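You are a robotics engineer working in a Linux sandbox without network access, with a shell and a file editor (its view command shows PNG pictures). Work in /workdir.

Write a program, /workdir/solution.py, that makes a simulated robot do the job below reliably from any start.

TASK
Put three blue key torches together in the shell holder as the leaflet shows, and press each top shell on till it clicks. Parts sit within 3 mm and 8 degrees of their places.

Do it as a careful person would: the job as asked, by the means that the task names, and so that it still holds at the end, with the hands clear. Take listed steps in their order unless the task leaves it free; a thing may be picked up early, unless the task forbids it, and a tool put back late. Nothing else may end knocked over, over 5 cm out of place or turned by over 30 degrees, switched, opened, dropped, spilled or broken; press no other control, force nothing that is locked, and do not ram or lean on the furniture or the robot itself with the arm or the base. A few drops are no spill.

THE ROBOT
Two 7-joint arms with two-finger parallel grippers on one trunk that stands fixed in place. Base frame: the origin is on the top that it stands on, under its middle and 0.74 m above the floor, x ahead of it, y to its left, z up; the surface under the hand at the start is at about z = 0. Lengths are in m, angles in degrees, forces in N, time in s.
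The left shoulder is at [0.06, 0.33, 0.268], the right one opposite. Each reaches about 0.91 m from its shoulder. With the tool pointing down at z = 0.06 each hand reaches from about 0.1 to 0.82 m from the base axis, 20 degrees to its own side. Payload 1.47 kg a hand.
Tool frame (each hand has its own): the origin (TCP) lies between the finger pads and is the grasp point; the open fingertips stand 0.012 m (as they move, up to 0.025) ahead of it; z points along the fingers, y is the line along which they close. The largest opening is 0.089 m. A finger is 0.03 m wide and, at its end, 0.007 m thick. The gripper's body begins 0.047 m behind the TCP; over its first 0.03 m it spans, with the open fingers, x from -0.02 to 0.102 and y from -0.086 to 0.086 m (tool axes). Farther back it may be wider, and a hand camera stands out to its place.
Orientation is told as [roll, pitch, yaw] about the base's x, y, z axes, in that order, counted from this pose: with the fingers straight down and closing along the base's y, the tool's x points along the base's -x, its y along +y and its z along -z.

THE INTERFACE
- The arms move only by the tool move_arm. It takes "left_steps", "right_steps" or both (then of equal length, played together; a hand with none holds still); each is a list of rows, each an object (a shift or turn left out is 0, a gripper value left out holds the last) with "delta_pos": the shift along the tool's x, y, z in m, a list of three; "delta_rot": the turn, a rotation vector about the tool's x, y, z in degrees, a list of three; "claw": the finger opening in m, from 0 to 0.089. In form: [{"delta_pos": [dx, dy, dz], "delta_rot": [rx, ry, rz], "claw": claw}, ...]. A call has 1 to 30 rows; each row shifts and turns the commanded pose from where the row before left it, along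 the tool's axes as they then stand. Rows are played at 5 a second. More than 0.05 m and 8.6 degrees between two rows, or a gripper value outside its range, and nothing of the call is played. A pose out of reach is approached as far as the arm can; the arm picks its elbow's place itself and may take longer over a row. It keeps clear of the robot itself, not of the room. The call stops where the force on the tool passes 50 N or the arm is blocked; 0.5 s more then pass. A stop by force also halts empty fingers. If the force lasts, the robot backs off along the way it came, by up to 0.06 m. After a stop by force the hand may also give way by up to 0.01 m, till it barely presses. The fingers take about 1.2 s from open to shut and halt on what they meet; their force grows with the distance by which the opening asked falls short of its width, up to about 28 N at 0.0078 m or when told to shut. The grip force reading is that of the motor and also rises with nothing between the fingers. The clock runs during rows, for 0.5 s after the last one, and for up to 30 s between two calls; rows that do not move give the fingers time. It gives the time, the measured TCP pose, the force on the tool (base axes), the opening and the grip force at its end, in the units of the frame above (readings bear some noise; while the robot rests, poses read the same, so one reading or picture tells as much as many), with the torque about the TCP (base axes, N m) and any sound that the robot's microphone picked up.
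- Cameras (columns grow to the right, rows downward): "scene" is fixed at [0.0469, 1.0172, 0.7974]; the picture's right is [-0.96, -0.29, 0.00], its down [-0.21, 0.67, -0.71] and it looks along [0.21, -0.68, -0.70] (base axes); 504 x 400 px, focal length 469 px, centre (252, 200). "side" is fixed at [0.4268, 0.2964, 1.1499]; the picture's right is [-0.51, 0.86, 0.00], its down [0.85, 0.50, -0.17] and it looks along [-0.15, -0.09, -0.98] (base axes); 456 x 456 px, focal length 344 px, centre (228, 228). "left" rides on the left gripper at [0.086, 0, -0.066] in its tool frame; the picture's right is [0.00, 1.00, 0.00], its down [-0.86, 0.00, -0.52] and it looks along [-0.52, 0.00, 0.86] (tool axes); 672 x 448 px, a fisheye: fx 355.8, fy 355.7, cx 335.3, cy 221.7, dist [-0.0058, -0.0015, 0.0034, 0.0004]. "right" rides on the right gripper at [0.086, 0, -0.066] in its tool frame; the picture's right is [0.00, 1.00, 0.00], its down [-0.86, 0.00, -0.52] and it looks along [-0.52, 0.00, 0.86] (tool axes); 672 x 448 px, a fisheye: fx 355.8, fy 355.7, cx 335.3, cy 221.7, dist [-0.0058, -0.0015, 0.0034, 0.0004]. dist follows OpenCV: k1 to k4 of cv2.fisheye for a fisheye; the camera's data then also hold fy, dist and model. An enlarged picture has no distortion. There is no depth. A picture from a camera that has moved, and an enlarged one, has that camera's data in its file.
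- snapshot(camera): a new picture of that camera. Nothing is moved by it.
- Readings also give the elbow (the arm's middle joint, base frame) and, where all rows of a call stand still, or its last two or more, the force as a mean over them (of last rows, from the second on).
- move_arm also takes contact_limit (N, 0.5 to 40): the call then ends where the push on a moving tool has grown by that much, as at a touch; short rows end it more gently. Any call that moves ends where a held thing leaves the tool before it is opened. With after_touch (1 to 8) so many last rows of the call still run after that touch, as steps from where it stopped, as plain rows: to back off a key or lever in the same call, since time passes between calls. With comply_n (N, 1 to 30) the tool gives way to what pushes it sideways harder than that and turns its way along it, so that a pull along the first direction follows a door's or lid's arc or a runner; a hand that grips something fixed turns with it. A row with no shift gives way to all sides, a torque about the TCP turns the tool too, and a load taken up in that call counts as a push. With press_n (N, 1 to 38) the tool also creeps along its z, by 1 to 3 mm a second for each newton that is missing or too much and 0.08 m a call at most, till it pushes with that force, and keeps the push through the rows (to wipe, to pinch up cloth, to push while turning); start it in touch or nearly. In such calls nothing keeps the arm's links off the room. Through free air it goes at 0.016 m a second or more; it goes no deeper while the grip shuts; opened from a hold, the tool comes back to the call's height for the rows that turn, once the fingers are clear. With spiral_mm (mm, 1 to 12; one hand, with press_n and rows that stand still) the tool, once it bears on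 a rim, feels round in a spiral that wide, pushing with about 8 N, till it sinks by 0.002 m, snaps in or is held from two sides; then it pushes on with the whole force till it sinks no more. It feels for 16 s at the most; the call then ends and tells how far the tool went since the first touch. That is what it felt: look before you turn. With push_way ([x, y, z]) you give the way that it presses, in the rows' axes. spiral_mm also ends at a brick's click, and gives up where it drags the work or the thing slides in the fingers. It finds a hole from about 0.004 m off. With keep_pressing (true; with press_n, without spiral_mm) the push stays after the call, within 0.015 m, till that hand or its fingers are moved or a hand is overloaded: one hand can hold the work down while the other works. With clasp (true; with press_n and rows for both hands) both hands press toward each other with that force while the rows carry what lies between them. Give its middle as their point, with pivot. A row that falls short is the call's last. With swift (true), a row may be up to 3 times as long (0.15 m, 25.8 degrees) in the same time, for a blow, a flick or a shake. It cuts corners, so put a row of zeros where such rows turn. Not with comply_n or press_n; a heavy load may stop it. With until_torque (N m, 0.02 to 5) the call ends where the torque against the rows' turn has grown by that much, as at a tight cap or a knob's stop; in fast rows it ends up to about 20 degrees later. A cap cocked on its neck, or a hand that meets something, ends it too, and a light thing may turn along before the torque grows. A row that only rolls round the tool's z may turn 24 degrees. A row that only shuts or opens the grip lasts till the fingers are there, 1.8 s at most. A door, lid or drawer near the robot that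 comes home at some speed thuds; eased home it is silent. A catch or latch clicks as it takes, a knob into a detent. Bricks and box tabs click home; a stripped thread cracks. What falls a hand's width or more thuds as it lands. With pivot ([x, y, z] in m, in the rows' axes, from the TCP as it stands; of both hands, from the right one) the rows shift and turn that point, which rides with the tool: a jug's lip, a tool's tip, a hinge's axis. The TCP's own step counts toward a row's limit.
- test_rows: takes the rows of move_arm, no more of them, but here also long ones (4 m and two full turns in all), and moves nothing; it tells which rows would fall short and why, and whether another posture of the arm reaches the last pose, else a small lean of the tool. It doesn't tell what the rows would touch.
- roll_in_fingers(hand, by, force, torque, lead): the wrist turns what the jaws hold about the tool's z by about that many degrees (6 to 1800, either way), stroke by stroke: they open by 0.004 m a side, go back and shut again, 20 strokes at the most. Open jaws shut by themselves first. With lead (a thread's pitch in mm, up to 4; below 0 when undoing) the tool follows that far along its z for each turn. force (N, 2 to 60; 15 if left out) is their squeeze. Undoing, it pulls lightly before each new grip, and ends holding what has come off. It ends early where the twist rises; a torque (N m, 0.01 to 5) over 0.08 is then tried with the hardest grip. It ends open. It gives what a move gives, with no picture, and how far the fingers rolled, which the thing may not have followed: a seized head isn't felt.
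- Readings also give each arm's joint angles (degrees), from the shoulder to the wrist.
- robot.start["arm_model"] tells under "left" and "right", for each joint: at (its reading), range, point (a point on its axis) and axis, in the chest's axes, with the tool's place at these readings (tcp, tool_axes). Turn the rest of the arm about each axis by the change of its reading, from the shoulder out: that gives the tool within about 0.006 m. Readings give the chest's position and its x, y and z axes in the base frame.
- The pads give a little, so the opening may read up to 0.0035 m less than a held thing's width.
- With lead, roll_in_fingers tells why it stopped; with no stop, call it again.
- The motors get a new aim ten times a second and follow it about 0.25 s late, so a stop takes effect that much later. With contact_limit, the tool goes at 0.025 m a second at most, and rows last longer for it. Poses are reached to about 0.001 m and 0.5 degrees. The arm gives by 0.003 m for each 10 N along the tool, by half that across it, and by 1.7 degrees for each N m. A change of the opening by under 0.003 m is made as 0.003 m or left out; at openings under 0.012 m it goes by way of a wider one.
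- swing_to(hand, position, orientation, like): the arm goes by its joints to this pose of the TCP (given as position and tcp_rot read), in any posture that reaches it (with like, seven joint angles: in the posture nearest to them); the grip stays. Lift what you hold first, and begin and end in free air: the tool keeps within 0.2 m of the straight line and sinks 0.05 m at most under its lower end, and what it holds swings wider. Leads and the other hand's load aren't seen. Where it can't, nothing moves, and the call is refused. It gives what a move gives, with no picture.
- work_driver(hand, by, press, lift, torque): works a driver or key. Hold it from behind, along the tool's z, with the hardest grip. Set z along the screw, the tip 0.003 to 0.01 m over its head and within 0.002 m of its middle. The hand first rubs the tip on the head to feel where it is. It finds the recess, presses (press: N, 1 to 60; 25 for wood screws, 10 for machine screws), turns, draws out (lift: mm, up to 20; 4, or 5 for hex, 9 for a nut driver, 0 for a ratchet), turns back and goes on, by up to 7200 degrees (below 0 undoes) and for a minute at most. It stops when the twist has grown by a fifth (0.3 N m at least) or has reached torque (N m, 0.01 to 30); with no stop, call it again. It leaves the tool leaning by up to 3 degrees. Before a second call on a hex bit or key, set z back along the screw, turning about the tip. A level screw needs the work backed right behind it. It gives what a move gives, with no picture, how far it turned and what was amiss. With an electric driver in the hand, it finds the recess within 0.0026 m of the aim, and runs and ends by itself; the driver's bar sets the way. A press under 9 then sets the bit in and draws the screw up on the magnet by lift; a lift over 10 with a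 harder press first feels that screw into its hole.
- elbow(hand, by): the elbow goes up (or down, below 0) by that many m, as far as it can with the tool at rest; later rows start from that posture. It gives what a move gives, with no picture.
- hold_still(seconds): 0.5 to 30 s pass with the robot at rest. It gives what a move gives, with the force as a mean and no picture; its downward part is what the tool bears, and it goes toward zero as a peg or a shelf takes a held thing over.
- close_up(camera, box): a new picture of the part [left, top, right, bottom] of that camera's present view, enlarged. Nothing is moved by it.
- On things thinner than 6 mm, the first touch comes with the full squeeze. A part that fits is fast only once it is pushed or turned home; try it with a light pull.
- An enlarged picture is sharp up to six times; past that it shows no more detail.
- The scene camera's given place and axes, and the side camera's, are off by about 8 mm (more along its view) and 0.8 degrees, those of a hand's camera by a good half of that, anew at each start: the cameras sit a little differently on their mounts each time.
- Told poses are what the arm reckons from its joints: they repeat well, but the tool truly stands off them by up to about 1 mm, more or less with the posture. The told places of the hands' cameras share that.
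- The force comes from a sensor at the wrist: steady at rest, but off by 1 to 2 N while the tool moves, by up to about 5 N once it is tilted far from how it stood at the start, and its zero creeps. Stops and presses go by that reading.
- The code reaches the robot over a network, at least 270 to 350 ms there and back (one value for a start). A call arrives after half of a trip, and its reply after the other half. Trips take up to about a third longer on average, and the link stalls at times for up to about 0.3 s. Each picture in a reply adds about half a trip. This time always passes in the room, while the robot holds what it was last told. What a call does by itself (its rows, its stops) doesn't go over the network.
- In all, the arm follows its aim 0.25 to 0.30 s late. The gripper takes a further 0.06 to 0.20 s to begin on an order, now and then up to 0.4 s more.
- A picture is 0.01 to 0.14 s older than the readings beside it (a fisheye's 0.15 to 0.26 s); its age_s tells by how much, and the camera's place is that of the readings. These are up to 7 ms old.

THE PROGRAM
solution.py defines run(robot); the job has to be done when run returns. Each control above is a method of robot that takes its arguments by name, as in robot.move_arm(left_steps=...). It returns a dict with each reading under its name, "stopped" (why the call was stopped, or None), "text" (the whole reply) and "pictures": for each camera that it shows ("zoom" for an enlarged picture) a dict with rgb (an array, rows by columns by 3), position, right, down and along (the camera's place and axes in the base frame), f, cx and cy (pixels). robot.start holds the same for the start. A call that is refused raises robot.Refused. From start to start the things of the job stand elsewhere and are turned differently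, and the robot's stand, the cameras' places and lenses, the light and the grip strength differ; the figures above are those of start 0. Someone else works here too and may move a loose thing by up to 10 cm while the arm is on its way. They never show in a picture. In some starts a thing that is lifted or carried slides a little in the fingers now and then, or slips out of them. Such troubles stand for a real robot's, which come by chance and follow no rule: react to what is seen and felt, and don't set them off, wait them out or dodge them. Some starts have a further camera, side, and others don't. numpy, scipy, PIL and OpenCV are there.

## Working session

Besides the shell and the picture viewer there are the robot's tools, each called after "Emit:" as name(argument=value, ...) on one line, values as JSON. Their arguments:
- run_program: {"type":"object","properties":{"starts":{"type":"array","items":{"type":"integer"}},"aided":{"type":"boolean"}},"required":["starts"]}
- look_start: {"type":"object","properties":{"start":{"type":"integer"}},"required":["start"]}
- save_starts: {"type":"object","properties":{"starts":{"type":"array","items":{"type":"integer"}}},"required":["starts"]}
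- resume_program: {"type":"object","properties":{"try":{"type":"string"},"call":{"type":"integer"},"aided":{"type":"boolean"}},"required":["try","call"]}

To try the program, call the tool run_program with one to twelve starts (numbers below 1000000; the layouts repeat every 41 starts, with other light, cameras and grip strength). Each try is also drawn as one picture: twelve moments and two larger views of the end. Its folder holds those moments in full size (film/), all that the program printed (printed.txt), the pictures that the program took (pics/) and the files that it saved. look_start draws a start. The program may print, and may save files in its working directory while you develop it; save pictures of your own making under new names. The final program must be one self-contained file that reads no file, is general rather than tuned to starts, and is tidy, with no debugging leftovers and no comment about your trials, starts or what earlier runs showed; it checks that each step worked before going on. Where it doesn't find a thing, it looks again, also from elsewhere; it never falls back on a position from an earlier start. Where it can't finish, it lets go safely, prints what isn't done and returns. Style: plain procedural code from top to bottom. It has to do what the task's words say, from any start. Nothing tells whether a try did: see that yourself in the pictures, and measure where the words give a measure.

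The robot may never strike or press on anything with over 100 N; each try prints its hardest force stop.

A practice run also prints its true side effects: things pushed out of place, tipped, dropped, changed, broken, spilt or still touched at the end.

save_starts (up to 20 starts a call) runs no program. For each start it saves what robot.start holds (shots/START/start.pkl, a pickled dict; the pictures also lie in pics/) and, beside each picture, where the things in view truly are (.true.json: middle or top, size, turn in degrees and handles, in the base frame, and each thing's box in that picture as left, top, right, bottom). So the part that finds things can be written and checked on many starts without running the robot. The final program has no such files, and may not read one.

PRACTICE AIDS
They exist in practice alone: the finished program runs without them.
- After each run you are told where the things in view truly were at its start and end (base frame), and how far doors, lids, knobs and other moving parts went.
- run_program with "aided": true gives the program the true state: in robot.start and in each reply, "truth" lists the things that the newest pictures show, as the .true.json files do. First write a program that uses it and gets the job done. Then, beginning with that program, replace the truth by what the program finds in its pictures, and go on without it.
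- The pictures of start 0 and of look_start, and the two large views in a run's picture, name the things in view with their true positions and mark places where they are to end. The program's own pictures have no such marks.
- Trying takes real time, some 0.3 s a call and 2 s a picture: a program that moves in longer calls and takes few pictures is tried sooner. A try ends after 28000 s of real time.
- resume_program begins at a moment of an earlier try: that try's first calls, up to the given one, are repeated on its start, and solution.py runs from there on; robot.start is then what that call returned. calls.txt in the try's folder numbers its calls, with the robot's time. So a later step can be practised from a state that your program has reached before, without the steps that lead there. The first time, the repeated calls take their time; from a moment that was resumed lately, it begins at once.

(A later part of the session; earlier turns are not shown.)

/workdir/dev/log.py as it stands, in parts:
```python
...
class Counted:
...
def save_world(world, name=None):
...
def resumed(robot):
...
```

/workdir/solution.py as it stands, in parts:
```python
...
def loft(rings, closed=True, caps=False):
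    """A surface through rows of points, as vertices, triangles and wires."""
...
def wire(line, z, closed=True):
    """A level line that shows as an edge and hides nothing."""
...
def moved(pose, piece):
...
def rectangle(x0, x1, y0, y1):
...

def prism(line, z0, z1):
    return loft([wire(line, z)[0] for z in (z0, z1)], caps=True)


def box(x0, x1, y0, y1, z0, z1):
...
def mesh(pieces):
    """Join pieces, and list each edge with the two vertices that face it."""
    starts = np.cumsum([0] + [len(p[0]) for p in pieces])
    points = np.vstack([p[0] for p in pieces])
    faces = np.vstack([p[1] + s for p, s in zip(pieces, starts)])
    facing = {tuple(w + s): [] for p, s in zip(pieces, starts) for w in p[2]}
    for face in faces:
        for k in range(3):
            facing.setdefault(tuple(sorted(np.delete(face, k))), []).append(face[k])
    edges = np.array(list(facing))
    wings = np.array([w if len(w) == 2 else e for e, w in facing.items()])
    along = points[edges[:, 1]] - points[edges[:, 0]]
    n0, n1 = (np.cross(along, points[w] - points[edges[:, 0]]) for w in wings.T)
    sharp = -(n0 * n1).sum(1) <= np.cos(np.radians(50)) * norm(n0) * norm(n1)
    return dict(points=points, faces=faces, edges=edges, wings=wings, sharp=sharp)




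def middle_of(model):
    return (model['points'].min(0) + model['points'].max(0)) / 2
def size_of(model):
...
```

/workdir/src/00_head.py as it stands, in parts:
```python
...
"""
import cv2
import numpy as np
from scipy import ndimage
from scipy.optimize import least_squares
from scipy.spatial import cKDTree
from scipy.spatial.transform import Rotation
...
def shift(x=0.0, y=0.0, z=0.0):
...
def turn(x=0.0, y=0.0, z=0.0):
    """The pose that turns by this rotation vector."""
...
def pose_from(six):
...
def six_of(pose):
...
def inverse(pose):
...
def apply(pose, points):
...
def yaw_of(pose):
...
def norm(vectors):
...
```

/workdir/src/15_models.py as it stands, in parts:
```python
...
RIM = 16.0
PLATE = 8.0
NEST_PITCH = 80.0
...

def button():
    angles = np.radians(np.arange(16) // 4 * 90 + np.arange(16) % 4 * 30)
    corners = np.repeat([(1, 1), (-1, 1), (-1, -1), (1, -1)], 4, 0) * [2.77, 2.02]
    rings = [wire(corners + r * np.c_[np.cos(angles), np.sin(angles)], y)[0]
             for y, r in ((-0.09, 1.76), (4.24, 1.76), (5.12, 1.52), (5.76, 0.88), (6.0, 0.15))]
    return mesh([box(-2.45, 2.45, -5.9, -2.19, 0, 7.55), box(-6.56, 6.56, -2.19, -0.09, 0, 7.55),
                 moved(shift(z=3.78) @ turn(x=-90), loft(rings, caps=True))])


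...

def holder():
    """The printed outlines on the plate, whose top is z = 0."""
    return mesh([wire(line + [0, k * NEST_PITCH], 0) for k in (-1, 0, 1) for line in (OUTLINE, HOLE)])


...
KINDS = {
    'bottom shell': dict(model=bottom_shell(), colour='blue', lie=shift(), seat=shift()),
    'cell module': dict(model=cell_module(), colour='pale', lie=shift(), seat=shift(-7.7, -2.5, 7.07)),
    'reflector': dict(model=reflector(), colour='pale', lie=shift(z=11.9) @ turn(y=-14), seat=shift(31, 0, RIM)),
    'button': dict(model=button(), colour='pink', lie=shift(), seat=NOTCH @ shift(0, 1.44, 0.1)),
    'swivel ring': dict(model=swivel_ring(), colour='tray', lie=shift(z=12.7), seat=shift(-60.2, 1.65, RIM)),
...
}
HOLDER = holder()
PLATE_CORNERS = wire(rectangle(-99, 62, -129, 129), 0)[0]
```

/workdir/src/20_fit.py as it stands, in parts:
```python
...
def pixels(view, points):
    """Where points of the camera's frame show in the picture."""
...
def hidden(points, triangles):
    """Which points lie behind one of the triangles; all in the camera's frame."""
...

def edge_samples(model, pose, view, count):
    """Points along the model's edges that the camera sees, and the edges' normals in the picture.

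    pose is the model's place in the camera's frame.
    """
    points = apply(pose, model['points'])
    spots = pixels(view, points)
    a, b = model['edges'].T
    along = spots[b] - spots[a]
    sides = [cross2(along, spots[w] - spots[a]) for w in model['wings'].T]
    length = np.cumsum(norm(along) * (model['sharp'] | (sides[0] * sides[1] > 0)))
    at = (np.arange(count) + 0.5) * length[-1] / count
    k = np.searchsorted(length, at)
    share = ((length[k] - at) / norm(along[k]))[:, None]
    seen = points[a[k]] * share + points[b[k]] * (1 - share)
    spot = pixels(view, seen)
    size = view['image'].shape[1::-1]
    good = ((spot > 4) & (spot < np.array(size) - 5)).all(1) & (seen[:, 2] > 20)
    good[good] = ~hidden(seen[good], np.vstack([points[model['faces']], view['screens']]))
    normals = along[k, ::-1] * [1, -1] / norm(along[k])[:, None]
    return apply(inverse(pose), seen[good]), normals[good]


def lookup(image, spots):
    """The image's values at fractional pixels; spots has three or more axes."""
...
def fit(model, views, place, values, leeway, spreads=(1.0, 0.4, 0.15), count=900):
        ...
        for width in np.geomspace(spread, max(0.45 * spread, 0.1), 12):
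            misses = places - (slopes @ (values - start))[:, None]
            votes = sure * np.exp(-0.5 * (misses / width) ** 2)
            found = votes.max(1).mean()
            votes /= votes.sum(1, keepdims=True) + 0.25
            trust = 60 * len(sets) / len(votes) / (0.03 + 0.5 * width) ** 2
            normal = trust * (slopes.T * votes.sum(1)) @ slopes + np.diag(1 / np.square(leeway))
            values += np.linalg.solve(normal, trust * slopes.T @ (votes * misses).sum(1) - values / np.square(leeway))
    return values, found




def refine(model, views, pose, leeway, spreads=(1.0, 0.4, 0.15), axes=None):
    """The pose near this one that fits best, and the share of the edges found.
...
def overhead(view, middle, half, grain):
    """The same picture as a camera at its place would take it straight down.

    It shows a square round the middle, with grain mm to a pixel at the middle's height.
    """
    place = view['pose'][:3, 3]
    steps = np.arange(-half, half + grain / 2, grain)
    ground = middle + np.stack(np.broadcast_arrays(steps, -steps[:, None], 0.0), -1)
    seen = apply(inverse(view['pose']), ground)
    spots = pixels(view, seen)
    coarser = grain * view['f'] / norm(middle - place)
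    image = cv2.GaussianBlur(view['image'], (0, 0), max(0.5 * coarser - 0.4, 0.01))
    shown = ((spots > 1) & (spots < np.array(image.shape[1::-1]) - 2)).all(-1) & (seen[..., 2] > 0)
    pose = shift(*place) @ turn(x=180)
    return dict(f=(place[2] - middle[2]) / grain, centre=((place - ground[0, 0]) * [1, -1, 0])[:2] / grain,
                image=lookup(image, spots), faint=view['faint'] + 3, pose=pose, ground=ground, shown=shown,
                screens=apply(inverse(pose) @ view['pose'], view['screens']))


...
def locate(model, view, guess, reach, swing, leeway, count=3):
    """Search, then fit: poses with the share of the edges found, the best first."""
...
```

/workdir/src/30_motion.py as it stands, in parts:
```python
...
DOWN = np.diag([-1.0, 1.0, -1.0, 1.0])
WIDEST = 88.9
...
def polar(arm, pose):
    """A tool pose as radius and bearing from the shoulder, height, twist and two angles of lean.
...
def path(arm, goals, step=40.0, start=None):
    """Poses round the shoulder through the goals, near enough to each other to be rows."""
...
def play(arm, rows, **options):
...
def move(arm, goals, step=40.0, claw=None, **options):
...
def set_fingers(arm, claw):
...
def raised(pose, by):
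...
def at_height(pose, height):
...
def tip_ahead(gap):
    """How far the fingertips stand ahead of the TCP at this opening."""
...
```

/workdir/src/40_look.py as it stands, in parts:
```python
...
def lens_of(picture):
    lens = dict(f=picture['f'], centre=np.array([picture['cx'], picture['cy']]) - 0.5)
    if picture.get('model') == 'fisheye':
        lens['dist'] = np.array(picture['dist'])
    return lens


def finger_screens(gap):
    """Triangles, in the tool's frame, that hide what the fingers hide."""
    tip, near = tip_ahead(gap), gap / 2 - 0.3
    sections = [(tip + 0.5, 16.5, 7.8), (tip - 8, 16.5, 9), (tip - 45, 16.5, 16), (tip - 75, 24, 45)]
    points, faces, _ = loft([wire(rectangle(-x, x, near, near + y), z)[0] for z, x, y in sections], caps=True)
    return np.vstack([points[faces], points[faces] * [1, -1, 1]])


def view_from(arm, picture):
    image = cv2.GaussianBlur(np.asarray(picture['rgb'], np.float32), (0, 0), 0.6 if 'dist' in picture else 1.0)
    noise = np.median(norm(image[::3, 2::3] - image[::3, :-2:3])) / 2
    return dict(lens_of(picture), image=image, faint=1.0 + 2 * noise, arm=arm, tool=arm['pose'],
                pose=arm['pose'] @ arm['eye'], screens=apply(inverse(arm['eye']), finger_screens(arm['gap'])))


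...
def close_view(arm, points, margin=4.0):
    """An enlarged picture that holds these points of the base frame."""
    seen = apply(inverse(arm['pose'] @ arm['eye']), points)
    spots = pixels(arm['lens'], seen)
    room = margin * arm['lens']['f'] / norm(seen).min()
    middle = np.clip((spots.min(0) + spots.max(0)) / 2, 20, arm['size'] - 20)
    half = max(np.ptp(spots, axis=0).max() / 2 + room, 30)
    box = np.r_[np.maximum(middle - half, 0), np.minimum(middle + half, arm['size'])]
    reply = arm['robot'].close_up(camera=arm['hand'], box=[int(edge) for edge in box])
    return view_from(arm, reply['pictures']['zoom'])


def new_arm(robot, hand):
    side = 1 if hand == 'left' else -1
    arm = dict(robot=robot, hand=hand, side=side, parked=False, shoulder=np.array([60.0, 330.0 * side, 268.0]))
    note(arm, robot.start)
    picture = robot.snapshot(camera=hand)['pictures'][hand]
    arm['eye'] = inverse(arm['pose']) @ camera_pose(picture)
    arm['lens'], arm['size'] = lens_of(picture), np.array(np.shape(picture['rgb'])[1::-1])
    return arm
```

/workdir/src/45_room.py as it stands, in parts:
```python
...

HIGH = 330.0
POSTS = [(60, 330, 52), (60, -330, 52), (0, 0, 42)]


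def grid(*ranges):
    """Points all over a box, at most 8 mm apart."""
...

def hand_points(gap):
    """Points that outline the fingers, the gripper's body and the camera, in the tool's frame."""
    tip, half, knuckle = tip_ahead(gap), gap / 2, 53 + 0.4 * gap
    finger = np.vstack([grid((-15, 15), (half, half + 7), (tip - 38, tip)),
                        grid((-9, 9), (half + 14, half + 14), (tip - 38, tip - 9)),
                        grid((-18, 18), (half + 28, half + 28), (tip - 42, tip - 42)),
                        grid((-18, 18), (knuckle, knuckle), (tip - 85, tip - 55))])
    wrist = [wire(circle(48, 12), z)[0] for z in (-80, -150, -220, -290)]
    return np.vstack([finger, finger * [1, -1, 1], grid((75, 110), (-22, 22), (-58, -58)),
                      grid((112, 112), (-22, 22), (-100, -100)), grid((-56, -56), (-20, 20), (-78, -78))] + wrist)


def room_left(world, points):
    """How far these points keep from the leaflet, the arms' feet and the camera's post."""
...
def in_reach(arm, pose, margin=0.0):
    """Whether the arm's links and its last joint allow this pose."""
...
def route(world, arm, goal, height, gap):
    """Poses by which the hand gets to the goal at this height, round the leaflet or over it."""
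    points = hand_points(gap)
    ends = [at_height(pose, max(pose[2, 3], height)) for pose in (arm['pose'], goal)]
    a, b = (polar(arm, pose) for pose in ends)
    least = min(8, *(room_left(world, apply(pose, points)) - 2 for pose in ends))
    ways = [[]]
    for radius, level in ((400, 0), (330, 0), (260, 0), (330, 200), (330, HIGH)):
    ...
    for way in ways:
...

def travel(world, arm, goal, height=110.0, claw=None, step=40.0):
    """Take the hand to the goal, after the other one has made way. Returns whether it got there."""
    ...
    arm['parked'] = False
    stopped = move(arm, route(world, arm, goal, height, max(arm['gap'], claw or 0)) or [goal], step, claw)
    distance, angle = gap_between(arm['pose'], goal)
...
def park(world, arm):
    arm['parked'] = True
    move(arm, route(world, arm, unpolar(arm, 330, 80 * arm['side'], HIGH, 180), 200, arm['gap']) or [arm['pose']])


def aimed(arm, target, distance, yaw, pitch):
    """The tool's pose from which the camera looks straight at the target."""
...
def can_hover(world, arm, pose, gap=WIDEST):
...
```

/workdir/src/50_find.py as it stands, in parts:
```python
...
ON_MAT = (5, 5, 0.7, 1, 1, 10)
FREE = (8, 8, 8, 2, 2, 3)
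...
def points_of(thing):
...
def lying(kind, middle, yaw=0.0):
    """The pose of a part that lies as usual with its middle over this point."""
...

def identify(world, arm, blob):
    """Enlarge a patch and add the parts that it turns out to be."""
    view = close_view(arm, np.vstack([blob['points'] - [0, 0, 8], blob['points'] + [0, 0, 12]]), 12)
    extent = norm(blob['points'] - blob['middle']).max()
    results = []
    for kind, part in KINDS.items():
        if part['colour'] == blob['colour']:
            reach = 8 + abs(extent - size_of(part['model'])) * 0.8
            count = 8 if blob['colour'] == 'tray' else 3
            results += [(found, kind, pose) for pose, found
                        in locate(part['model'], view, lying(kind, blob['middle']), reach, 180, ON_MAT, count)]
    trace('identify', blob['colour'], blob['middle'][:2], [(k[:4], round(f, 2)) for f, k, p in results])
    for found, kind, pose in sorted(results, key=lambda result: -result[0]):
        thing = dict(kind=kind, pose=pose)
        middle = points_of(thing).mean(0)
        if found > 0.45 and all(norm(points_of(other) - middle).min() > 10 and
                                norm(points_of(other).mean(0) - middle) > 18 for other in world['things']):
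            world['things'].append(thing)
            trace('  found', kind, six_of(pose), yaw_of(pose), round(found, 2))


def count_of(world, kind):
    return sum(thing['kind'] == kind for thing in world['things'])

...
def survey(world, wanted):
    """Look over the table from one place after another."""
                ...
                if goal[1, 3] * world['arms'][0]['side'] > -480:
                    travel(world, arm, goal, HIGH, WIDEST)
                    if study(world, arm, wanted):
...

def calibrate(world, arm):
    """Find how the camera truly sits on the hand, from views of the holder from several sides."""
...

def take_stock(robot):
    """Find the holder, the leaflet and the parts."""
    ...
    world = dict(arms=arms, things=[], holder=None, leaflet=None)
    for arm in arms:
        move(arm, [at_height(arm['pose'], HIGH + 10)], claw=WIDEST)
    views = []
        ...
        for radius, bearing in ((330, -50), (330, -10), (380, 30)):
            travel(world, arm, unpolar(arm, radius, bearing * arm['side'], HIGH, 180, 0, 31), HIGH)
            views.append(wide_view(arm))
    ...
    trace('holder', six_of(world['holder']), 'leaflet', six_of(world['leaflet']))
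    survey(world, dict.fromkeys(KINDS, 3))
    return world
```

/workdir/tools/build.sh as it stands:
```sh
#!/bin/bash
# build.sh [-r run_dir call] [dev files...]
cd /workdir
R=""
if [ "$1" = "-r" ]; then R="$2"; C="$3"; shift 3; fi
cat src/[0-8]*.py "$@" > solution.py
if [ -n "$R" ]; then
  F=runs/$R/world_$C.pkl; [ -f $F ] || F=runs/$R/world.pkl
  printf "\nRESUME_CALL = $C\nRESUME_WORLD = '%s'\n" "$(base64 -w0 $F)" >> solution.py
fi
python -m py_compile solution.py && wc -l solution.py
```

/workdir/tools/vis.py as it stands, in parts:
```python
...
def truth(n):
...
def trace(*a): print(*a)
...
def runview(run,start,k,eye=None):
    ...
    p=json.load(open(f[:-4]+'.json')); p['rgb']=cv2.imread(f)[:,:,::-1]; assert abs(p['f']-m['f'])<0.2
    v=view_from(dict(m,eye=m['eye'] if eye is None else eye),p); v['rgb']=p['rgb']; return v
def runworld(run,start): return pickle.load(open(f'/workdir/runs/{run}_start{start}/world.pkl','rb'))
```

View /workdir/v/m.png

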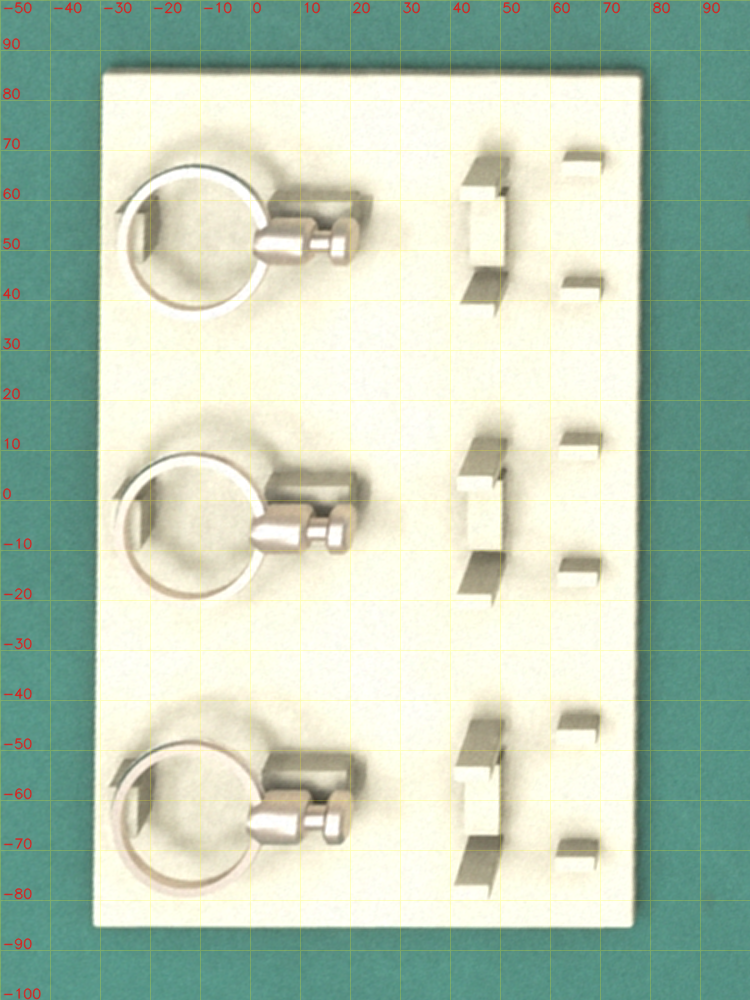

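```bash
cd /workdir; python - <<'E'
s=open('src/10_mesh.py').read()
s=s.replace('''def prism(line''','''def rounded(x0, x1, y0, y1, radius):
    """The outline at this distance round a rectangle."""
    angles = np.radians(np.arange(16) // 4 * 90 + np.arange(16) % 4 * 30)
    return np.repeat(rectangle(x1, x0, y1, y0), 4, 0) + radius * np.c_[np.cos(angles), np.sin(angles)]


def prism(line''').replace("sharp=sharp)\n\n\n\n\n","sharp=sharp)\n\n\n")
open('src/10_mesh.py','w').write(s)

s=open('src/15_models.py').read()
a=s.index("def button("); b=s.index("    return mesh([box(-2.45")
s=s[:a]+'''def button():
    rings = [wire(rounded(-2.77, 2.77, -2.02, 2.02, radius), y)[0]
             for y, radius in ((-0.09, 1.76), (4.24, 1.76), (5.12, 1.52), (5.76, 0.88), (6.0, 0.15))]
'''+s[b:]
open('src/15_models.py','w').write(s)

s=open('src/20_fit.py').read()
s=s.replace('''def edge_samples(''','''def in_picture(view, points):
    """Which points of the camera's frame lie within the picture."""
    spots = pixels(view, points)
    return ((spots > 4) & (spots < np.array(view['image'].shape[1::-1]) - 5)).all(-1) & (points[..., 2] > 20)


def share_in_sight(view, points):
    seen = apply(inverse(view['pose']), points)
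    seen = seen[in_picture(view, seen)]
    return np.sum(~hidden(seen, view['screens'])) / len(points)


def edge_samples(''')
s=s.replace('''    spot = pixels(view, seen)
    size = view['image'].shape[1::-1]
    good = ((spot > 4) & (spot < np.array(size) - 5)).all(1) & (seen[:, 2] > 20)
''','''    good = in_picture(view, seen)
''')
s=s.replace('''    shown = ((spots > 1) & (spots < np.array(image.shape[1::-1]) - 2)).all(-1) & (seen[..., 2] > 0)
    pose = shift(*place) @ turn(x=180)
    return dict(f=(place[2] - middle[2]) / grain, centre=((place - ground[0, 0]) * [1, -1, 0])[:2] / grain,
                image=lookup(image, spots), faint=view['faint'] + 3, pose=pose, ground=ground, shown=shown,
''','''    free = np.ones(image.shape[:2], np.uint8)
    for triangle in view['screens']:
        cv2.fillConvexPoly(free, np.rint(pixels(view, triangle)).astype(np.int32), 0)
    shown = in_picture(view, seen) & (lookup(free, spots) > 0)
    pose = shift(*place) @ turn(x=180)
    return dict(f=(place[2] - middle[2]) / grain, centre=((place - ground[0, 0]) * [1, -1, 0])[:2] / grain,
                image=lookup(image, spots), faint=view['faint'] + 3, pose=pose, ground=ground, shown=shown,
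''')
s=s.replace("return values, found\n\n\n\n\n","return values, found\n\n\n")
open('src/20_fit.py','w').write(s)

s=open('src/40_look.py').read()
a=s.index("def finger_screens("); b=s.index("def view_from(")
s=s[:a]+'''def both_fingers(gap, pieces):
    return mesh([moved(turn(z=yaw) @ shift(0, gap / 2, tip_ahead(gap)), piece) for yaw in (0, 180) for piece in pieces])


def pads(gap):
    return both_fingers(gap, [moved(turn(x=90), prism(rounded(-11.87, 11.87, -35.23, -3.57, 2.85), -2.09, 0.04)),
                              moved(turn(x=90), prism(rounded(-12.76, 12.76, -36.24, -2.69, 2.96), -7.08, -2.09))])


def finger_screens(gap):
    """Triangles, in the tool's frame, that hide what the fingers hide."""
    sections = [(0.6, 16.3, 7.6), (-8, 16.3, 9), (-45, 16.5, 17), (-75, 24, 45)]
    model = both_fingers(gap, [loft([wire(rectangle(-x, x, -0.3, y), z)[0] for z, x, y in sections], caps=True)])
    return model['points'][model['faces']]


'''+s[b:]
open('src/40_look.py','w').write(s)

s=open('src/50_find.py').read()
a=s.index("def identify("); b=s.index("def count_of(")
s=s[:a]+'''def identify(world, arm, blob):
    """Enlarge a patch and add the parts that it turns out to be."""
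    view = close_view(arm, np.vstack([blob['points'] - [0, 0, 8], blob['points'] + [0, 0, 12]]), 12)
    extent = norm(blob['points'] - blob['middle']).max()
    results = []
    for kind, part in KINDS.items():
        if part['colour'] == blob['colour']:
            reach = 8 + abs(extent - size_of(part['model'])) * 0.8
            count = 8 if blob['colour'] == 'tray' else 3
            results += [(found, kind, pose) for pose, found
                        in locate(part['model'], view, lying(kind, blob['middle']), reach, 180, ON_MAT, count)]
    trace('identify', blob['colour'], blob['middle'][:2], [(k[:4], round(f, 2)) for f, k, p in results])
    for found, kind, pose in sorted(results, key=lambda result: (result[1] == 'top shell') - result[0]):
        thing = dict(kind=kind, pose=pose)
        middle = points_of(thing).mean(0)
        if found > 0.42 and share_in_sight(view, points_of(thing)) > 0.85 and all(
                norm(points_of(other) - middle).min() > 6 and norm(points_of(other).mean(0) - middle) > 14
                for other in world['things']):
            world['things'].append(thing)
            trace('  found', kind, six_of(pose), yaw_of(pose), round(found, 2))


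'''+s[b:]
a=s.index("def calibrate("); b=s.index("def take_stock(")
s=s[:a]+'''def settle_camera(world, arm, sights):
    """Place the camera on the hand, and the holder on the table, so that they agree with all sights.

    A sight is the tool's pose (None for the pads), points of a model, and where the camera saw them.
    """
    def misses(values):
        eye, plate = arm['eye'] @ pose_from(values[:6]), world['holder'] @ pose_from(values[6:])
        errors = [values / [80, 80, 80, 10, 10, 10, 200, 200, 200, 5, 5, 50], [(plate[2, 3] - PLATE) / 3]]
        for tool, points, seen in sights:
            if tool is None:
                errors.append(3 * (apply(inverse(eye), points) - seen).mean(0))
            else:
                now = apply(inverse(tool @ eye) @ plate, points)
                errors.append((now / norm(now)[:, None] - seen / norm(seen)[:, None]).ravel() * 200 / len(seen) ** 0.5)
        return np.concatenate(errors)

    result = least_squares(misses, np.zeros(12))
    trace('calibrated', arm['hand'], result.x, np.sqrt(2 * result.cost / max(len(sights), 1)))
    arm['eye'] = arm['eye'] @ pose_from(result.x[:6])
    world['holder'] = world['holder'] @ pose_from(result.x[6:])


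def calibrate(world, arm):
    """Find how the camera truly sits on the hand, from views of the holder from several sides and of the pads."""
    sights, points = [], HOLDER['points'][::8]
    for twist, pitch, nest in ((180, 31, 0), (250, 0, 1), (290, 31, -1), (180, 0, -1), (110, 0, 1), (70, 31, 0)):
        target = apply(world['holder'], [0, nest * NEST_PITCH, 0])
        bearing = polar(arm, shift(*target) @ DOWN)[1]
        for distance, pull in ((d, p) for p in range(0, 400, 40) for d in (200, 260, 320)):
            aim = target - apply(turn(z=bearing), [pull, 0, 0])
            goal = aimed(arm, aim, distance + 0.6 * pull, bearing + twist, pitch)
            if can_hover(world, arm, goal):
                break
        travel(world, arm, goal, 150, WIDEST)
        view = close_view(arm, apply(world['holder'], HOLDER['points']), 15)
        pose, found = locate(HOLDER, view, world['holder'], 30, 4, FREE, 1)[0]
        trace('sight', arm['hand'], twist, distance, pull, six_of(pose), round(found, 2))
        if found > 0.5:
            sights.append((arm['pose'], points, apply(inverse(view['pose']) @ pose, points)))
    settle_camera(world, arm, sights)
    set_fingers(arm, 45)
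    model = pads(arm['gap'])
    view = close_view(arm, apply(arm['pose'], model['points']))
    view['screens'] = view['screens'][:0]
    pose, found = refine(model, [view], arm['pose'], (2, 2, 2, 0.1, 0.1, 0.1), (1, 0.5, 0.25, 0.15))
    trace('pads', six_of(inverse(arm['pose']) @ pose), found)
    if found > 0.4:
        sights.append((None, model['points'], apply(inverse(view['pose']) @ pose, model['points'])))
        settle_camera(world, arm, sights)
    return len(sights) >= 5


'''+s[b:]
s=s.replace('''    for arm in arms:
        calibrate(world, arm)''','''    for arm in arms[::-1]:
        calibrate(world, arm)''')
s=s.replace("    survey(world, dict.fromkeys(KINDS, 3))\n","    survey(world, dict.fromkeys(KINDS, 3))\n    world['trays'] = [thing['pose'] @ shift(z=-12.7) for thing in world['things'] if thing['kind'] == 'swivel ring']\n")
open('src/50_find.py','w').write(s)
E
cat > src/60_grip.py <<'E'


# ------------------------------------------------------------------ choosing a grip

# Where the fingertips' middle is on a part, the tool's yaws and the part's width there.
# With the first grip of each kind, the fingers keep clear of the torch as the part is put in.
GRIPS = {
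    'bottom shell': [(-13, 3.3, 7, (0, 180), 44.4), (33, 0, 7, (0, 180), 32.7)],
    'cell module': [(-6, -1.85, 11, (0, 180), 13.9), (0, -2, 6, (90, 270), 38)],
    'reflector': [(9, 0, 0.3, (0, 180), 27.8), (0, 0, -2, (90, 270), 21.7)],
    'button': [(0, 15.8, 2.6, (90,), 9.1), (0, 0, 1.5, (90, 270), 13.1), (0, 0, 1.5, (0, 180), 11.9)],
    'swivel ring': [(-8.2, 0, -4, (0, 180), 29.8)],
    'top shell': [(-13, 3.3, RIM + 1.5, (0, 180), 44.4), (33, 0, RIM + 1.5, (0, 180), 32.7)],
}


def grips_for(kind, any_grip):
    """The tool's poses on the part, each with the width that it grips and a price for being awkward."""
    grips = []
    for k, (x, y, z, yaws, width) in enumerate(GRIPS[kind][:None if any_grip else 1]):
        for yaw in yaws:
            for pitch in (0, 15, -15, 30, -30, 45, -45) if any_grip else (0,):
                for along in (0, 9, -9) if any_grip and (k or kind != 'button') else (0,):
                    corner = 14 * np.sin(np.radians(abs(pitch)))
                    foot = shift(x, y, z + corner) @ turn(z=yaw) @ shift(along + 7 * np.sign(pitch) * (width < 15))
                    grips.append(dict(pose=foot @ turn(y=pitch) @ DOWN @ shift(z=-tip_ahead(width)), width=width,
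                                      price=abs(pitch) / 15 + abs(along) / 9))
    return grips


def bodies_on_table(world, but=None):
    """The corner points of everything that lies on the table."""
    bodies = [points_of(thing) for thing in world['things'] if thing is not but]
    bodies += [apply(world['holder'], points) for points in (PLATE_CORNERS, box(-87, 51, -103, 103, 0, 15)[0])]
    return bodies + [apply(tray, piece[0]) for tray in world['trays']
                     for piece in (box(-31, 77, -29, 29, 0, 4), box(40, 72, -15, 15, 0, 15))]


def fences(bodies):
    """Each body as the lines round its footprint and its height."""
    return [(ConvexHull(body[:, :2]).equations, body[:, 2].max()) for body in bodies]


def clearance(fenced, points):
    """How far the points keep from the bodies, when they come down from above."""
    return np.min([np.maximum((points[..., :2] @ lines[:, :2].T + lines[:, 2]).max(-1), points[..., 2] - top).min(-1)
                   for lines, top in fenced], 0)


def posture_price(world, arm, tool, gap):
    """How awkward this pose of the tool is for the arm; infinite where it can't take it."""
    if not (in_reach(arm, tool, 3) and in_reach(arm, raised(tool, 50), 3)):
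        return np.inf
    room = room_left(world, apply(tool, hand_points(gap)))
    return np.inf if room < 4 else max(0, 12 - room) / 4 + (not in_reach(arm, tool, 12)) + 0.5 * arm['parked']


def ways_to_take(world, thing, any_grip):
    """The arms, grips and openings with which the part can be taken as it lies, with their prices."""
    fenced = fences(bodies_on_table(world, thing))
    ways = []
    for grip in grips_for(thing['kind'], any_grip):
        tool = thing['pose'] @ grip['pose']
        for slack in (12, 6):
            gap = grip['width'] + slack
            points = apply(tool, np.vstack([hand_points(gap), hand_points(grip['width'])]))
            room = clearance(fenced, points[points[:, 2] < 60]) if points[:, 2].min() > 0.5 else 0
            if room > 1.5:
                price = grip['price'] + (slack < 12) + max(0, 4 - room) / 2
                ways += [dict(grip, arm=arm, gap=gap, price=price + posture_price(world, arm, tool, gap))
                         for arm in world['arms']]
                break
    return sorted((way for way in ways if way['price'] < np.inf), key=lambda way: way['price'])


def direct_way(world, thing, seat):
    """The best way to take the part so that the same grip serves at its seat, or None."""
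    ways = [dict(way, price=way['price'] + posture_price(world, way['arm'], seat @ way['pose'], way['gap']))
            for way in ways_to_take(world, thing, False)]
    return min((way for way in ways if way['price'] < np.inf), key=lambda way: way['price'], default=None)


def relay_way(world, thing, seat):
    """A way to take the part and a free place to lay it, from where it can go to its seat; or None."""
    kind = thing['kind']
    spots = np.stack(np.meshgrid(np.arange(130, 500, 20.0), np.arange(-300, 700, 20.0), [0]), -1).reshape(-1, 1, 3)
    room = np.minimum(clearance(fences(bodies_on_table(world, thing)), spots), room_left(world, spots) - 70)
    spots = spots[room > size_of(KINDS[kind]['model']) + 20, 0]
    spots = spots[np.argsort(norm(spots - thing['pose'][:3, 3]) + norm(spots - seat[:3, 3]))]
    others = dict(world, things=[other for other in world['things'] if other is not thing])
    for way in ways_to_take(world, thing, True)[:8]:
        for spot in spots[::3]:
            for yaw in (0, 45, -45, 90, -90, 135, -135, 180):
                laid = dict(kind=kind, pose=lying(kind, spot, yaw_of(seat) + yaw))
                if posture_price(world, way['arm'], laid['pose'] @ way['pose'], way['gap']) < 1:
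                    onward = direct_way(others, laid, seat)
                    if onward and onward['price'] < 2.1:
                        return dict(way, stop=laid['pose'])
    return None
E
sed -i 's/from scipy.spatial import cKDTree/from scipy.spatial import ConvexHull/' src/00_head.py; grep -n cKDTree src/*.py
python - <<'E'
s=open('/workdir/src/45_room.py').read()
s=s.replace('''def hand_points(gap):''','''@lru_cache
def hand_points(gap):''')
s=s.replace("grid((-15, 15), (half, half + 7), (tip - 38, tip))","grid((-15.5, 15.5), (half, half + 7), (tip - 38, tip))")
open('/workdir/src/45_room.py','w').write(s)
s=open('/workdir/src/00_head.py').read()
s=s.replace("import cv2\n","from functools import lru_cache\n\nimport cv2\n")
open('/workdir/src/00_head.py','w').write(s)
E
cat tools/stats.py | head -40; python - <<'E'
import sys; sys.path.insert(0,'/workdir/tools')
from vis import *
for n in range(20):
    t=truth(n); print(n,len(t),sorted(set(x['name'] for x in t)-{'bottom shell','cell module','lamp reflector','large button','swivel ring','top shell'}),[x['tilt'] for x in t if x['name']=='lamp reflector'],[(x['yaw'],x['centre'][:2]) for x in t if x['name']=='swivel ring'][:1])
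E
```

```text
import json,glob,pickle,numpy as np,cv2,sys
sys.path.insert(0,'tools')
from base import *
SH={'L':np.array([0.06,0.33]),'R':np.array([0.06,-0.33])}
def ortho(cam,z=0.0,res=0.002,ext=(-0.1,0.9,-0.7,1.0)):
    xs=np.arange(ext[1],ext[0],-res); ys=np.arange(ext[3],ext[2],-res)
    X,Y=np.meshgrid(xs,ys,indexing='ij')
    P=np.stack([X.ravel(),Y.ravel(),np.full(X.size,z)],1)
    uv=project(cam,P).reshape(X.shape+(2,)).astype(np.float32)
    return cv2.remap(cam['rgb'],uv[...,0],uv[...,1],cv2.INTER_LINEAR)
ims=[]
for s in range(20):
    T={}
    for f in glob.glob(f'/workdir/shots/{s}/pics/*.true.json'):
        for t in json.load(open(f))['things']:
            T[(t['name'],tuple(t['centre']))]=t
    out=[]
    for (n,c),t in sorted(T.items()):
        c=np.array(c[:2]); dl,dr=[np.linalg.norm(c-SH[k]) for k in 'LR']
        if min(dl,dr)<0.17 or min(dl,dr)>0.6: out.append(f"{n.split()[0]}{c.tolist()} L{dl:.2f} R{dr:.2f}")
        if t['tilt']>5 and (n!='lamp reflector'): out.append('TILT '+n)
    print(s,'; '.join(out))
    st=pickle.load(open(f'/workdir/shots/{s}/start.pkl','rb'))
    im=ortho(st['pictures']['side'])[:,:,::-1].copy()
    for k in SH.values(): cv2.circle(im,(int((1.0-k[1])/0.002),int((0.9-k[0])/0.002)),350,(0,0,255),1)
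    for (n,c),t in T.items(): cv2.circle(im,(int((1.0-c[1])/0.002),int((0.9-c[0])/0.002)),8,(0,255,255),1)
    ims.append(im)
from montage import montage
cv2.imwrite('v/m.png',montage(ims,4,(500,294),list(range(20))))
0 16 [] [15, 15, 16] [(0.0, [0.268, 0.071])]
1 16 [] [15, 14, 14] [(20.0, [0.135, -0.018])]
2 16 [] [162, 22, 18] [(-19.0, [0.186, 0.199])]
3 16 [] [14, 14, 34] [(-3.0, [0.304, 0.072])]
4 16 [] [18, 15, 14] [(-2.0, [0.113, -0.07])]
5 16 [] [39, 18, 25] [(1.0, [0.286, 0.12])]
6 16 [] [18, 26, 14] [(0.0, [0.268, -0.029])]
7 16 [] [15, 18, 87] [(-4.0, [0.262, -0.133])]
8 16 [] [27, 18, 33] [(-14.0, [0.25, -0.199])]
9 16 [] [36, 18, 28] [(4.0, [0.227, 0.009])]
10 16 [] [14, 17, 14] [(4.0, [0.275, -0.231])]
11 16 [] [14, 28, 14] [(15.0, [0.247, -0.209])]
12 16 [] [18, 36, 14] [(-1.0, [0.276, -0.064])]
13 16 [] [27, 25, 30] [(0.0, [0.268, -0.029])]
14 16 [] [32, 14, 20] [(10.0, [0.263, -0.145])]
15 16 [] [14, 14, 27] [(-4.0, [0.268, -0.232])]
16 16 [] [29, 29, 15] [(0.0, [0.244, -0.077])]
17 16 [] [26, 28, 25] [(-17.0, [0.234, -0.035])]
18 16 [] [35, 14, 17] [(16.0, [0.199, -0.216])]
19 16 [] [23, 14, 16] [(3.0, [0.27, -0.037])]
```

```bash
cd /workdir; python - <<'E'
s=open('src/20_fit.py').read()
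s=s.replace("np.array(view['image'].shape[1::-1]) - 5","view['size'] - 5")
s=s.replace("pose=pose, ground=ground, shown=shown,\n                screens=","pose=pose, ground=ground, shown=shown,\n                size=np.array(shown.shape), screens=")
open('src/20_fit.py','w').write(s)
s=open('src/40_look.py').read()
s=s.replace("    lens = dict(f=picture['f'], centre=np.array([picture['cx'], picture['cy']]) - 0.5)","    lens = dict(f=picture['f'], centre=np.array([picture['cx'], picture['cy']]) - 0.5,\n                size=np.array(np.shape(picture['rgb'])[1::-1]))")
s=s.replace("arm['size']) \n","XX").replace("    arm['lens'], arm['size'] = lens_of(picture), np.array(np.shape(picture['rgb'])[1::-1])","    arm['lens'] = lens_of(picture)")
s=s.replace("arm['size']","arm['lens']['size']")
s=s.replace('''    return dict(lens_of(picture), image=image, faint=1.0 + 2 * noise, arm=arm, tool=arm['pose'],
                pose=arm['pose'] @ arm['eye'], screens=apply(inverse(arm['eye']), finger_screens(arm['gap'])))
''','''    return dict(outlook(arm, arm['pose']), **lens_of(picture), image=image, faint=1.0 + 2 * noise)
''')
s=s.replace('''def view_from(''','''def outlook(arm, tool):
    """Where the camera is, and what the fingers hide, with the tool at this pose."""
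    return dict(arm=arm, tool=tool, pose=tool @ arm['eye'],
                screens=apply(inverse(arm['eye']), finger_screens(arm['gap'])))


def screened(view, things):
    """The same view, knowing what these things hide."""
    models = [(inverse(view['pose']) @ thing['pose'], KINDS[thing['kind']]['model']) for thing in things]
    return dict(view, screens=np.vstack([view['screens']] + [apply(p, m['points'])[m['faces']] for p, m in models]))


def view_from(''')
s=s.replace("parked=False, shoulder","parked=False, load=np.zeros((0, 3)),\n               shoulder")
open('src/40_look.py','w').write(s)

s=open('src/45_room.py').read()
s=s.replace("HIGH = 330.0\n","HIGH = 330.0\nCARRY = 48.0\n")
s=s.replace('''    points = hand_points(gap)
    ends = [at_height(pose, max(pose[2, 3], height)) for pose in (arm['pose'], goal)]
''','''    points = np.vstack([hand_points(gap), arm['load']])
    height += max(pose[2, 3] - apply(pose, points)[:, 2].min() for pose in (arm['pose'], goal))
    ends = [at_height(pose, max(pose[2, 3], height)) for pose in (arm['pose'], goal)]
''').replace("gets to the goal at this height, round","gets to the goal, all of it above this height, round")
s=s.replace("def travel(world, arm, goal, height=110.0, claw=None, step=40.0):","def travel(world, arm, goal, claw=None, step=40.0):")
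s=s.replace("route(world, arm, goal, height, max(","route(world, arm, goal, CARRY, max(")
s=s.replace("HIGH, 180), 200, arm","HIGH, 180), 170, arm")
s=s.replace('''def aimed(''','''def clear_above(arm, pose, gap):
    """This pose, raised till the hand and its load are over all that lies on the table."""
    return raised(pose, CARRY + 1 - apply(pose, np.vstack([hand_points(gap), arm['load']]))[:, 2].min())


def aimed(''')
open('src/45_room.py','w').write(s)
s=open('src/50_find.py').read()
s=s.replace("travel(world, arm, goal, HIGH, WIDEST)","travel(world, arm, goal, WIDEST)").replace("travel(world, arm, goal, 150, WIDEST)","travel(world, arm, goal, WIDEST)").replace("180, 0, 31), HIGH)","180, 0, 31))")
open('src/50_find.py','w').write(s)
s=open('tools/vis.py').read()
s=s.replace("dict(m,eye=m['eye'] if eye is None else eye)","dict(m,eye=m['eye'] if eye is None else eye)")
open('tools/vis.py','w').write(s)
E
cat > src/70_handle.py <<'E'


# ------------------------------------------------------------------ taking a part and putting it in

IN_HAND = (1.5, 1.0, 0.8, 1.5, 2, 2)
IN_NEST = (2, 2, 1.5, 0.4, 0.4, 1.5)
SHARP = (1.2, 0.6, 0.3, 0.15)
# How far over its seat each kind of part meets the first thing that could stop it.
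ENTRY = {'bottom shell': 9, 'cell module': 6, 'reflector': 8, 'button': 4, 'swivel ring': 4, 'top shell': 3.5}


def nest_pose(world, nest):
    return world['holder'] @ shift(0, (nest - 1) * NEST_PITCH)


def parts_in(world, nest):
    return {thing['kind']: thing for thing in world['things'] if thing.get('nest') == nest}


def lower(arm, goal, heights, step=1.5):
    """Go down to the goal by way of these heights over it, till something is met. Returns the height left."""
    for height in heights:
        stopped = move(arm, [raised(goal, height)], step, contact_limit=3)
        trace('    lower', height, arm['pose'][:3, 3] - goal[:3, 3], six_of(inverse(goal) @ arm['pose'])[3:], arm['force'], arm['gap'], stopped)
        if stopped:
            break
    return arm['pose'][2, 3] - goal[2, 3]


def holds(way):
    return way['width'] - 4.5 < way['arm']['gap'] < way['width'] + 2.5


def take(world, thing, way):
    """Look at the part again, grip it and lift it. Returns whether the hand holds it."""
    arm, model = way['arm'], KINDS[thing['kind']]['model']
    travel(world, arm, clear_above(arm, thing['pose'] @ way['pose'], way['gap']), min(way['gap'] + 20, WIDEST))
    pose, found = locate(model, close_view(arm, points_of(thing), 8), thing['pose'], 5, 6, ON_MAT, 1)[0]
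    trace('  take', thing['kind'], arm['hand'], six_of(pose), 'moved', six_of(inverse(thing['pose']) @ pose), found)
    if found < 0.35:
        return False
    thing['pose'] = pose
    tool = pose @ way['pose']
    move(arm, [raised(tool, 28)], claw=way['gap'])
    lower(arm, tool, (14, 5), 4)
    lower(arm, tool, (0,), 2.5)
    set_fingers(arm, max(way['width'] - 8, 0))
    trace('  gripped', arm['gap'], arm['squeeze'], arm['force'], arm['pose'][:3, 3] - tool[:3, 3])
    way['held'] = inverse(arm['pose']) @ pose
    arm['load'] = apply(way['held'], model['points'])
    move(arm, [raised(arm['pose'], 6), clear_above(arm, arm['pose'], arm['gap'])], 12)
    trace('  lifted', arm['gap'], arm['squeeze'], arm['force'])
    return holds(way)


def vantage(world, thing, way, seat, points):
    """A pose near the seat, with the tool turned as for it, from which the camera sees these points."""
    arm = way['arm']
    above = clear_above(arm, seat @ inverse(way['held']), arm['gap'])
    choices = []
    for x in (0, -20, -40, -60):
        for y in (0, 35, -35, 70, -70):
            tool = above @ shift(x, y)
            if in_reach(arm, tool, 3) and room_left(world, apply(tool, np.vstack([hand_points(60), arm['load']]))) > 6:
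                view = screened(dict(outlook(arm, tool), **arm['lens']), [dict(thing, pose=tool @ way['held'])])
                choices.append((share_in_sight(view, points) - np.hypot(x, y) / 400, tool))
    return max(choices, key=lambda choice: choice[0], default=(0, above))[1]


def measure_held(thing, way):
    """See how the part lies in the fingers now. Returns whether it was seen."""
    arm = way['arm']
    thing['pose'] = arm['pose'] @ way['held']
    view = close_view(arm, points_of(thing), 4)
    thing['pose'], found = refine(KINDS[thing['kind']]['model'], [view], thing['pose'], IN_HAND, SHARP, arm['pose'])
    held = inverse(arm['pose']) @ thing['pose']
    trace('  held', six_of(inverse(way['held']) @ held), found)
    way['held'] = held
    return found > 0.35


def measure_nest(world, arm, nest, others):
    """The pose of the torch in this nest: that of its bottom shell, or of the outline printed for it."""
    parts = parts_in(world, nest)
    shell = parts.pop('bottom shell', None)
    model, pose = (KINDS['bottom shell']['model'], shell['pose']) if shell else (NEST, nest_pose(world, nest))
    view = screened(close_view(arm, apply(pose, model['points']), 4), list(parts.values()) + others)
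    seen, found = refine(model, [view], pose, IN_NEST, (2,) + SHARP)
    trace('  nest', six_of(inverse(nest_pose(world, nest)) @ seen), found)
    if shell:
        shell['pose'] = seen
    return seen


def let_go(way):
    arm = way['arm']
    set_fingers(arm, way['width'] + 5)
    trace('  opened', arm['gap'], arm['force'])
    arm['load'] = arm['load'][:0]
    move(arm, [raised(arm['pose'], 8), clear_above(arm, arm['pose'], arm['gap'])], 12)


def put_in(world, thing, way, nest):
    arm, part = way['arm'], KINDS[thing['kind']]
    torch = nest_pose(world, nest)
    travel(world, arm, vantage(world, thing, way, torch @ part['seat'], apply(torch, NEST['points'])), step=25)
    measure_held(thing, way)
    seat = measure_nest(world, arm, nest, [thing]) @ part['seat']
    tool, entry = seat @ inverse(way['held']), ENTRY[thing['kind']]
    move(arm, [at_height(tool, arm['pose'][2, 3]), raised(tool, entry + 12)], 15)
    lower(arm, tool, (entry + 7, entry + 4, entry + 1.5), 3)
    left = lower(arm, tool, (entry - 1.5, -2))
    trace('  left', left)
    if thing['kind'] == 'top shell':
        play(arm, [{}] * 10, press_n=20)
        trace('  pressed', arm['pose'][:3, 3] - tool[:3, 3], arm['force'], arm['text'][-400:])
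    thing['pose'] = raised(arm['pose'] @ way['held'], -left)
    let_go(way)
    thing['nest'] = nest
    move(arm, [arm['pose'] @ shift(-30)], claw=WIDEST)
    torch = measure_nest(world, arm, nest, [])
    view = close_view(arm, points_of(thing), 6)
    view = screened(view, [other for other in parts_in(world, nest).values() if other is not thing])
    thing['pose'], found = refine(part['model'], [view], torch @ part['seat'], (2, 2, 2, 5, 5, 5), SHARP)
    trace('  check', six_of(inverse(torch @ part['seat']) @ thing['pose']), found)
E
python - <<'E'
s=open('/workdir/src/15_models.py').read()
s=s.replace("HOLDER = holder()\n","HOLDER = holder((-1, 0, 1))\nNEST = holder((0,))\n").replace("def holder():","def holder(nests):").replace("for k in (-1, 0, 1) for line","for k in nests for line")
open('/workdir/src/15_models.py','w').write(s)
E
cat > dev/first.py <<'E'

def run(robot):
    if 'RESUME_CALL' in globals():
        world = resumed(robot)
    else:
        world = take_stock(Counted(robot))
        save_world(world)
    print({k: count_of(world, k) for k in KINDS})
    for kind, nest in TODO:
        if kind in parts_in(world, nest): continue
        seat = nest_pose(world, nest) @ KINDS[kind]['seat']
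        options = [(direct_way(world, t, seat), t) for t in world['things'] if t['kind'] == kind and 'nest' not in t]
        trace(kind, nest, [w and round(w['price'], 1) for w, t in options])
        way, thing = min((o for o in options if o[0]), key=lambda o: o[0]['price'])
        if not take(world, thing, way):
            trace('TAKE FAILED'); break
        put_in(world, thing, way, nest)
        save_world(world)
TODO = [('bottom shell', 1), ('cell module', 1), ('reflector', 1), ('button', 1), ('swivel ring', 1), ('top shell', 1)]
E
tools/build.sh dev/log.py dev/first.py; python - <<'E'
import sys,time; sys.path.insert(0,'/workdir/tools')
from vis import *
w=runworld('010',0); w['trays']=[t['pose']@shift(z=-12.7) for t in w['things'] if t['kind']=='swivel ring']
for t in w['things']:
    t0=time.time(); seat=nest_pose(w,1)@KINDS[t['kind']]['seat']; d=direct_way(w,t,seat); t1=time.time(); r=None if d else relay_way(w,t,seat)
    print(t['kind'],t['pose'][:2,3],d and (d['arm']['hand'],round(d['price'],1),d['gap']),r and (r['arm']['hand'],r['price'],r['stop'][:2,3]),round(t1-t0,2),round(time.time()-t1,2))
E
```

```text
1223 solution.py
cell module [461.71 151.45] None ('left', np.float64(2.2508065310708374), array([229.81, 279.95])) 0.01 0.2
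button [394.36 118.48] None ('left', 1.0, array([250.01, 199.95])) 0.01 0.19
reflector [244.6  347.59] None ('left', 1.0, array([229.91, 339.91])) 0.01 0.16
top shell [178.8 205.5] ('right', 1.0, 56.4) None 0.01 0.0
cell module [173.28 293.45] None ('right', np.float64(0.6840329998009675), array([230.05, 279.81])) 0.01 0.15
top shell [431.18  28.55] ('left', np.float64(0.8), 56.4) None 0.01 0.0
bottom shell [424.1  504.29] ('left', 0.0, 56.4) None 0.01 0.0
swivel ring [268.11 -40.29] ('left', 0.0, 41.8) None 0.01 0.0
swivel ring [267.98  15.43] ('left', np.float64(0.3), 41.8) None 0.01 0.0
swivel ring [268.03  71.41] ('left', np.float64(0.3), 41.8) None 0.01 0.0
reflector [286.17 515.97] None ('left', np.float64(4.178472838556768), array([330.12, 440.  ])) 0.01 0.19
bottom shell [301.83 540.32] None ('left', np.float64(0.33951262074505806), array([309.78, 596.7 ])) 0.01 0.19
button [161.7  560.27] ('left', 0.0, 21.1) None 0.01 0.0
button [149.31 476.14] None ('left', 1.0, array([230.01, 419.95])) 0.0 0.13
cell module [113.61 611.17] ('left', 0.0, 25.9) None 0.01 0.0
reflector [160.76  54.2 ] ('left', 1.0, 39.8) None 0.01 0.0
bottom shell [491.24 685.06] ('left', 0.0, 56.4) None 0.01 0.0
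top shell [ 305.97 -170.87] ('left', 0.0, 56.4) None 0.01 0.0
```

Emit:
run_program(starts=[0])

```text
start 0: the program ran to its end; ended at 175 s after 75 calls; force stops 0; side effects: none; picture: runs/013_start0/film.png
truly, at the start (base frame, m): bottom shell middle [0.299, 0.538, 0.01], turned 149.0 degrees; cell module middle [0.462, 0.151, 0.009], turned 101.0 degrees; lamp reflector middle [0.245, 0.347, 0.012], turned -34.0 degrees; large button middle [0.395, 0.118, 0.004], turned 59.0 degrees; swivel ring middle [0.268, 0.071, 0.013], turned 0.0 degrees; bottom shell middle [0.493, 0.687, 0.01], turned -55.0 degrees; cell module middle [0.174, 0.293, 0.009], turned 59.0 degrees; lamp reflector middle [0.161, 0.054, 0.012], turned 130.0 degrees; large button middle [0.161, 0.561, 0.004], turned 88.0 degrees; swivel ring middle [0.268, 0.015, 0.013], turned 0.0 degrees; bottom shell middle [0.421, 0.503, 0.01], turned 121.0 degrees; cell module middle [0.113, 0.612, 0.009], turned 93.0 degrees; lamp reflector middle [0.451, -0.147, 0.012], turned 31.0 degrees; large button middle [0.148, 0.477, 0.004], turned -86.0 degrees; swivel ring middle [0.268, -0.041, 0.013], turned 0.0 degrees; top shell middle [0.179, 0.201, 0.008], turned -159.0 degrees
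truly, at the end (base frame, m): bottom shell middle [0.299, 0.538, 0.01], turned 149.0 degrees; cell module middle [0.462, 0.151, 0.009], turned 101.0 degrees; lamp reflector middle [0.245, 0.347, 0.012], turned -34.0 degrees; large button middle [0.395, 0.118, 0.004], turned 59.0 degrees; swivel ring middle [0.268, 0.071, 0.013], turned 0.0 degrees; bottom shell middle [0.493, 0.687, 0.01], turned -55.0 degrees; cell module middle [0.174, 0.293, 0.009], turned 59.0 degrees; lamp reflector middle [0.161, 0.054, 0.012], turned 130.0 degrees; large button middle [0.161, 0.561, 0.004], turned 88.0 degrees; swivel ring middle [0.268, 0.015, 0.013], turned 0.0 degrees; bottom shell middle [0.472, 0.562, 0.01], turned 135.0 degrees; cell module middle [0.113, 0.612, 0.009], turned 93.0 degrees; lamp reflector middle [0.451, -0.147, 0.012], turned 31.0 degrees; large button middle [0.148, 0.477, 0.004], turned -86.0 degrees; swivel ring middle [0.268, -0.041, 0.013], turned 0.0 degrees; top shell middle [0.179, 0.201, 0.008], turned -159.0 degrees
{'bottom shell': 3, 'cell module': 5, 'reflector': 3, 'button': 3, 'swivel ring': 3, 'top shell': 3}
```

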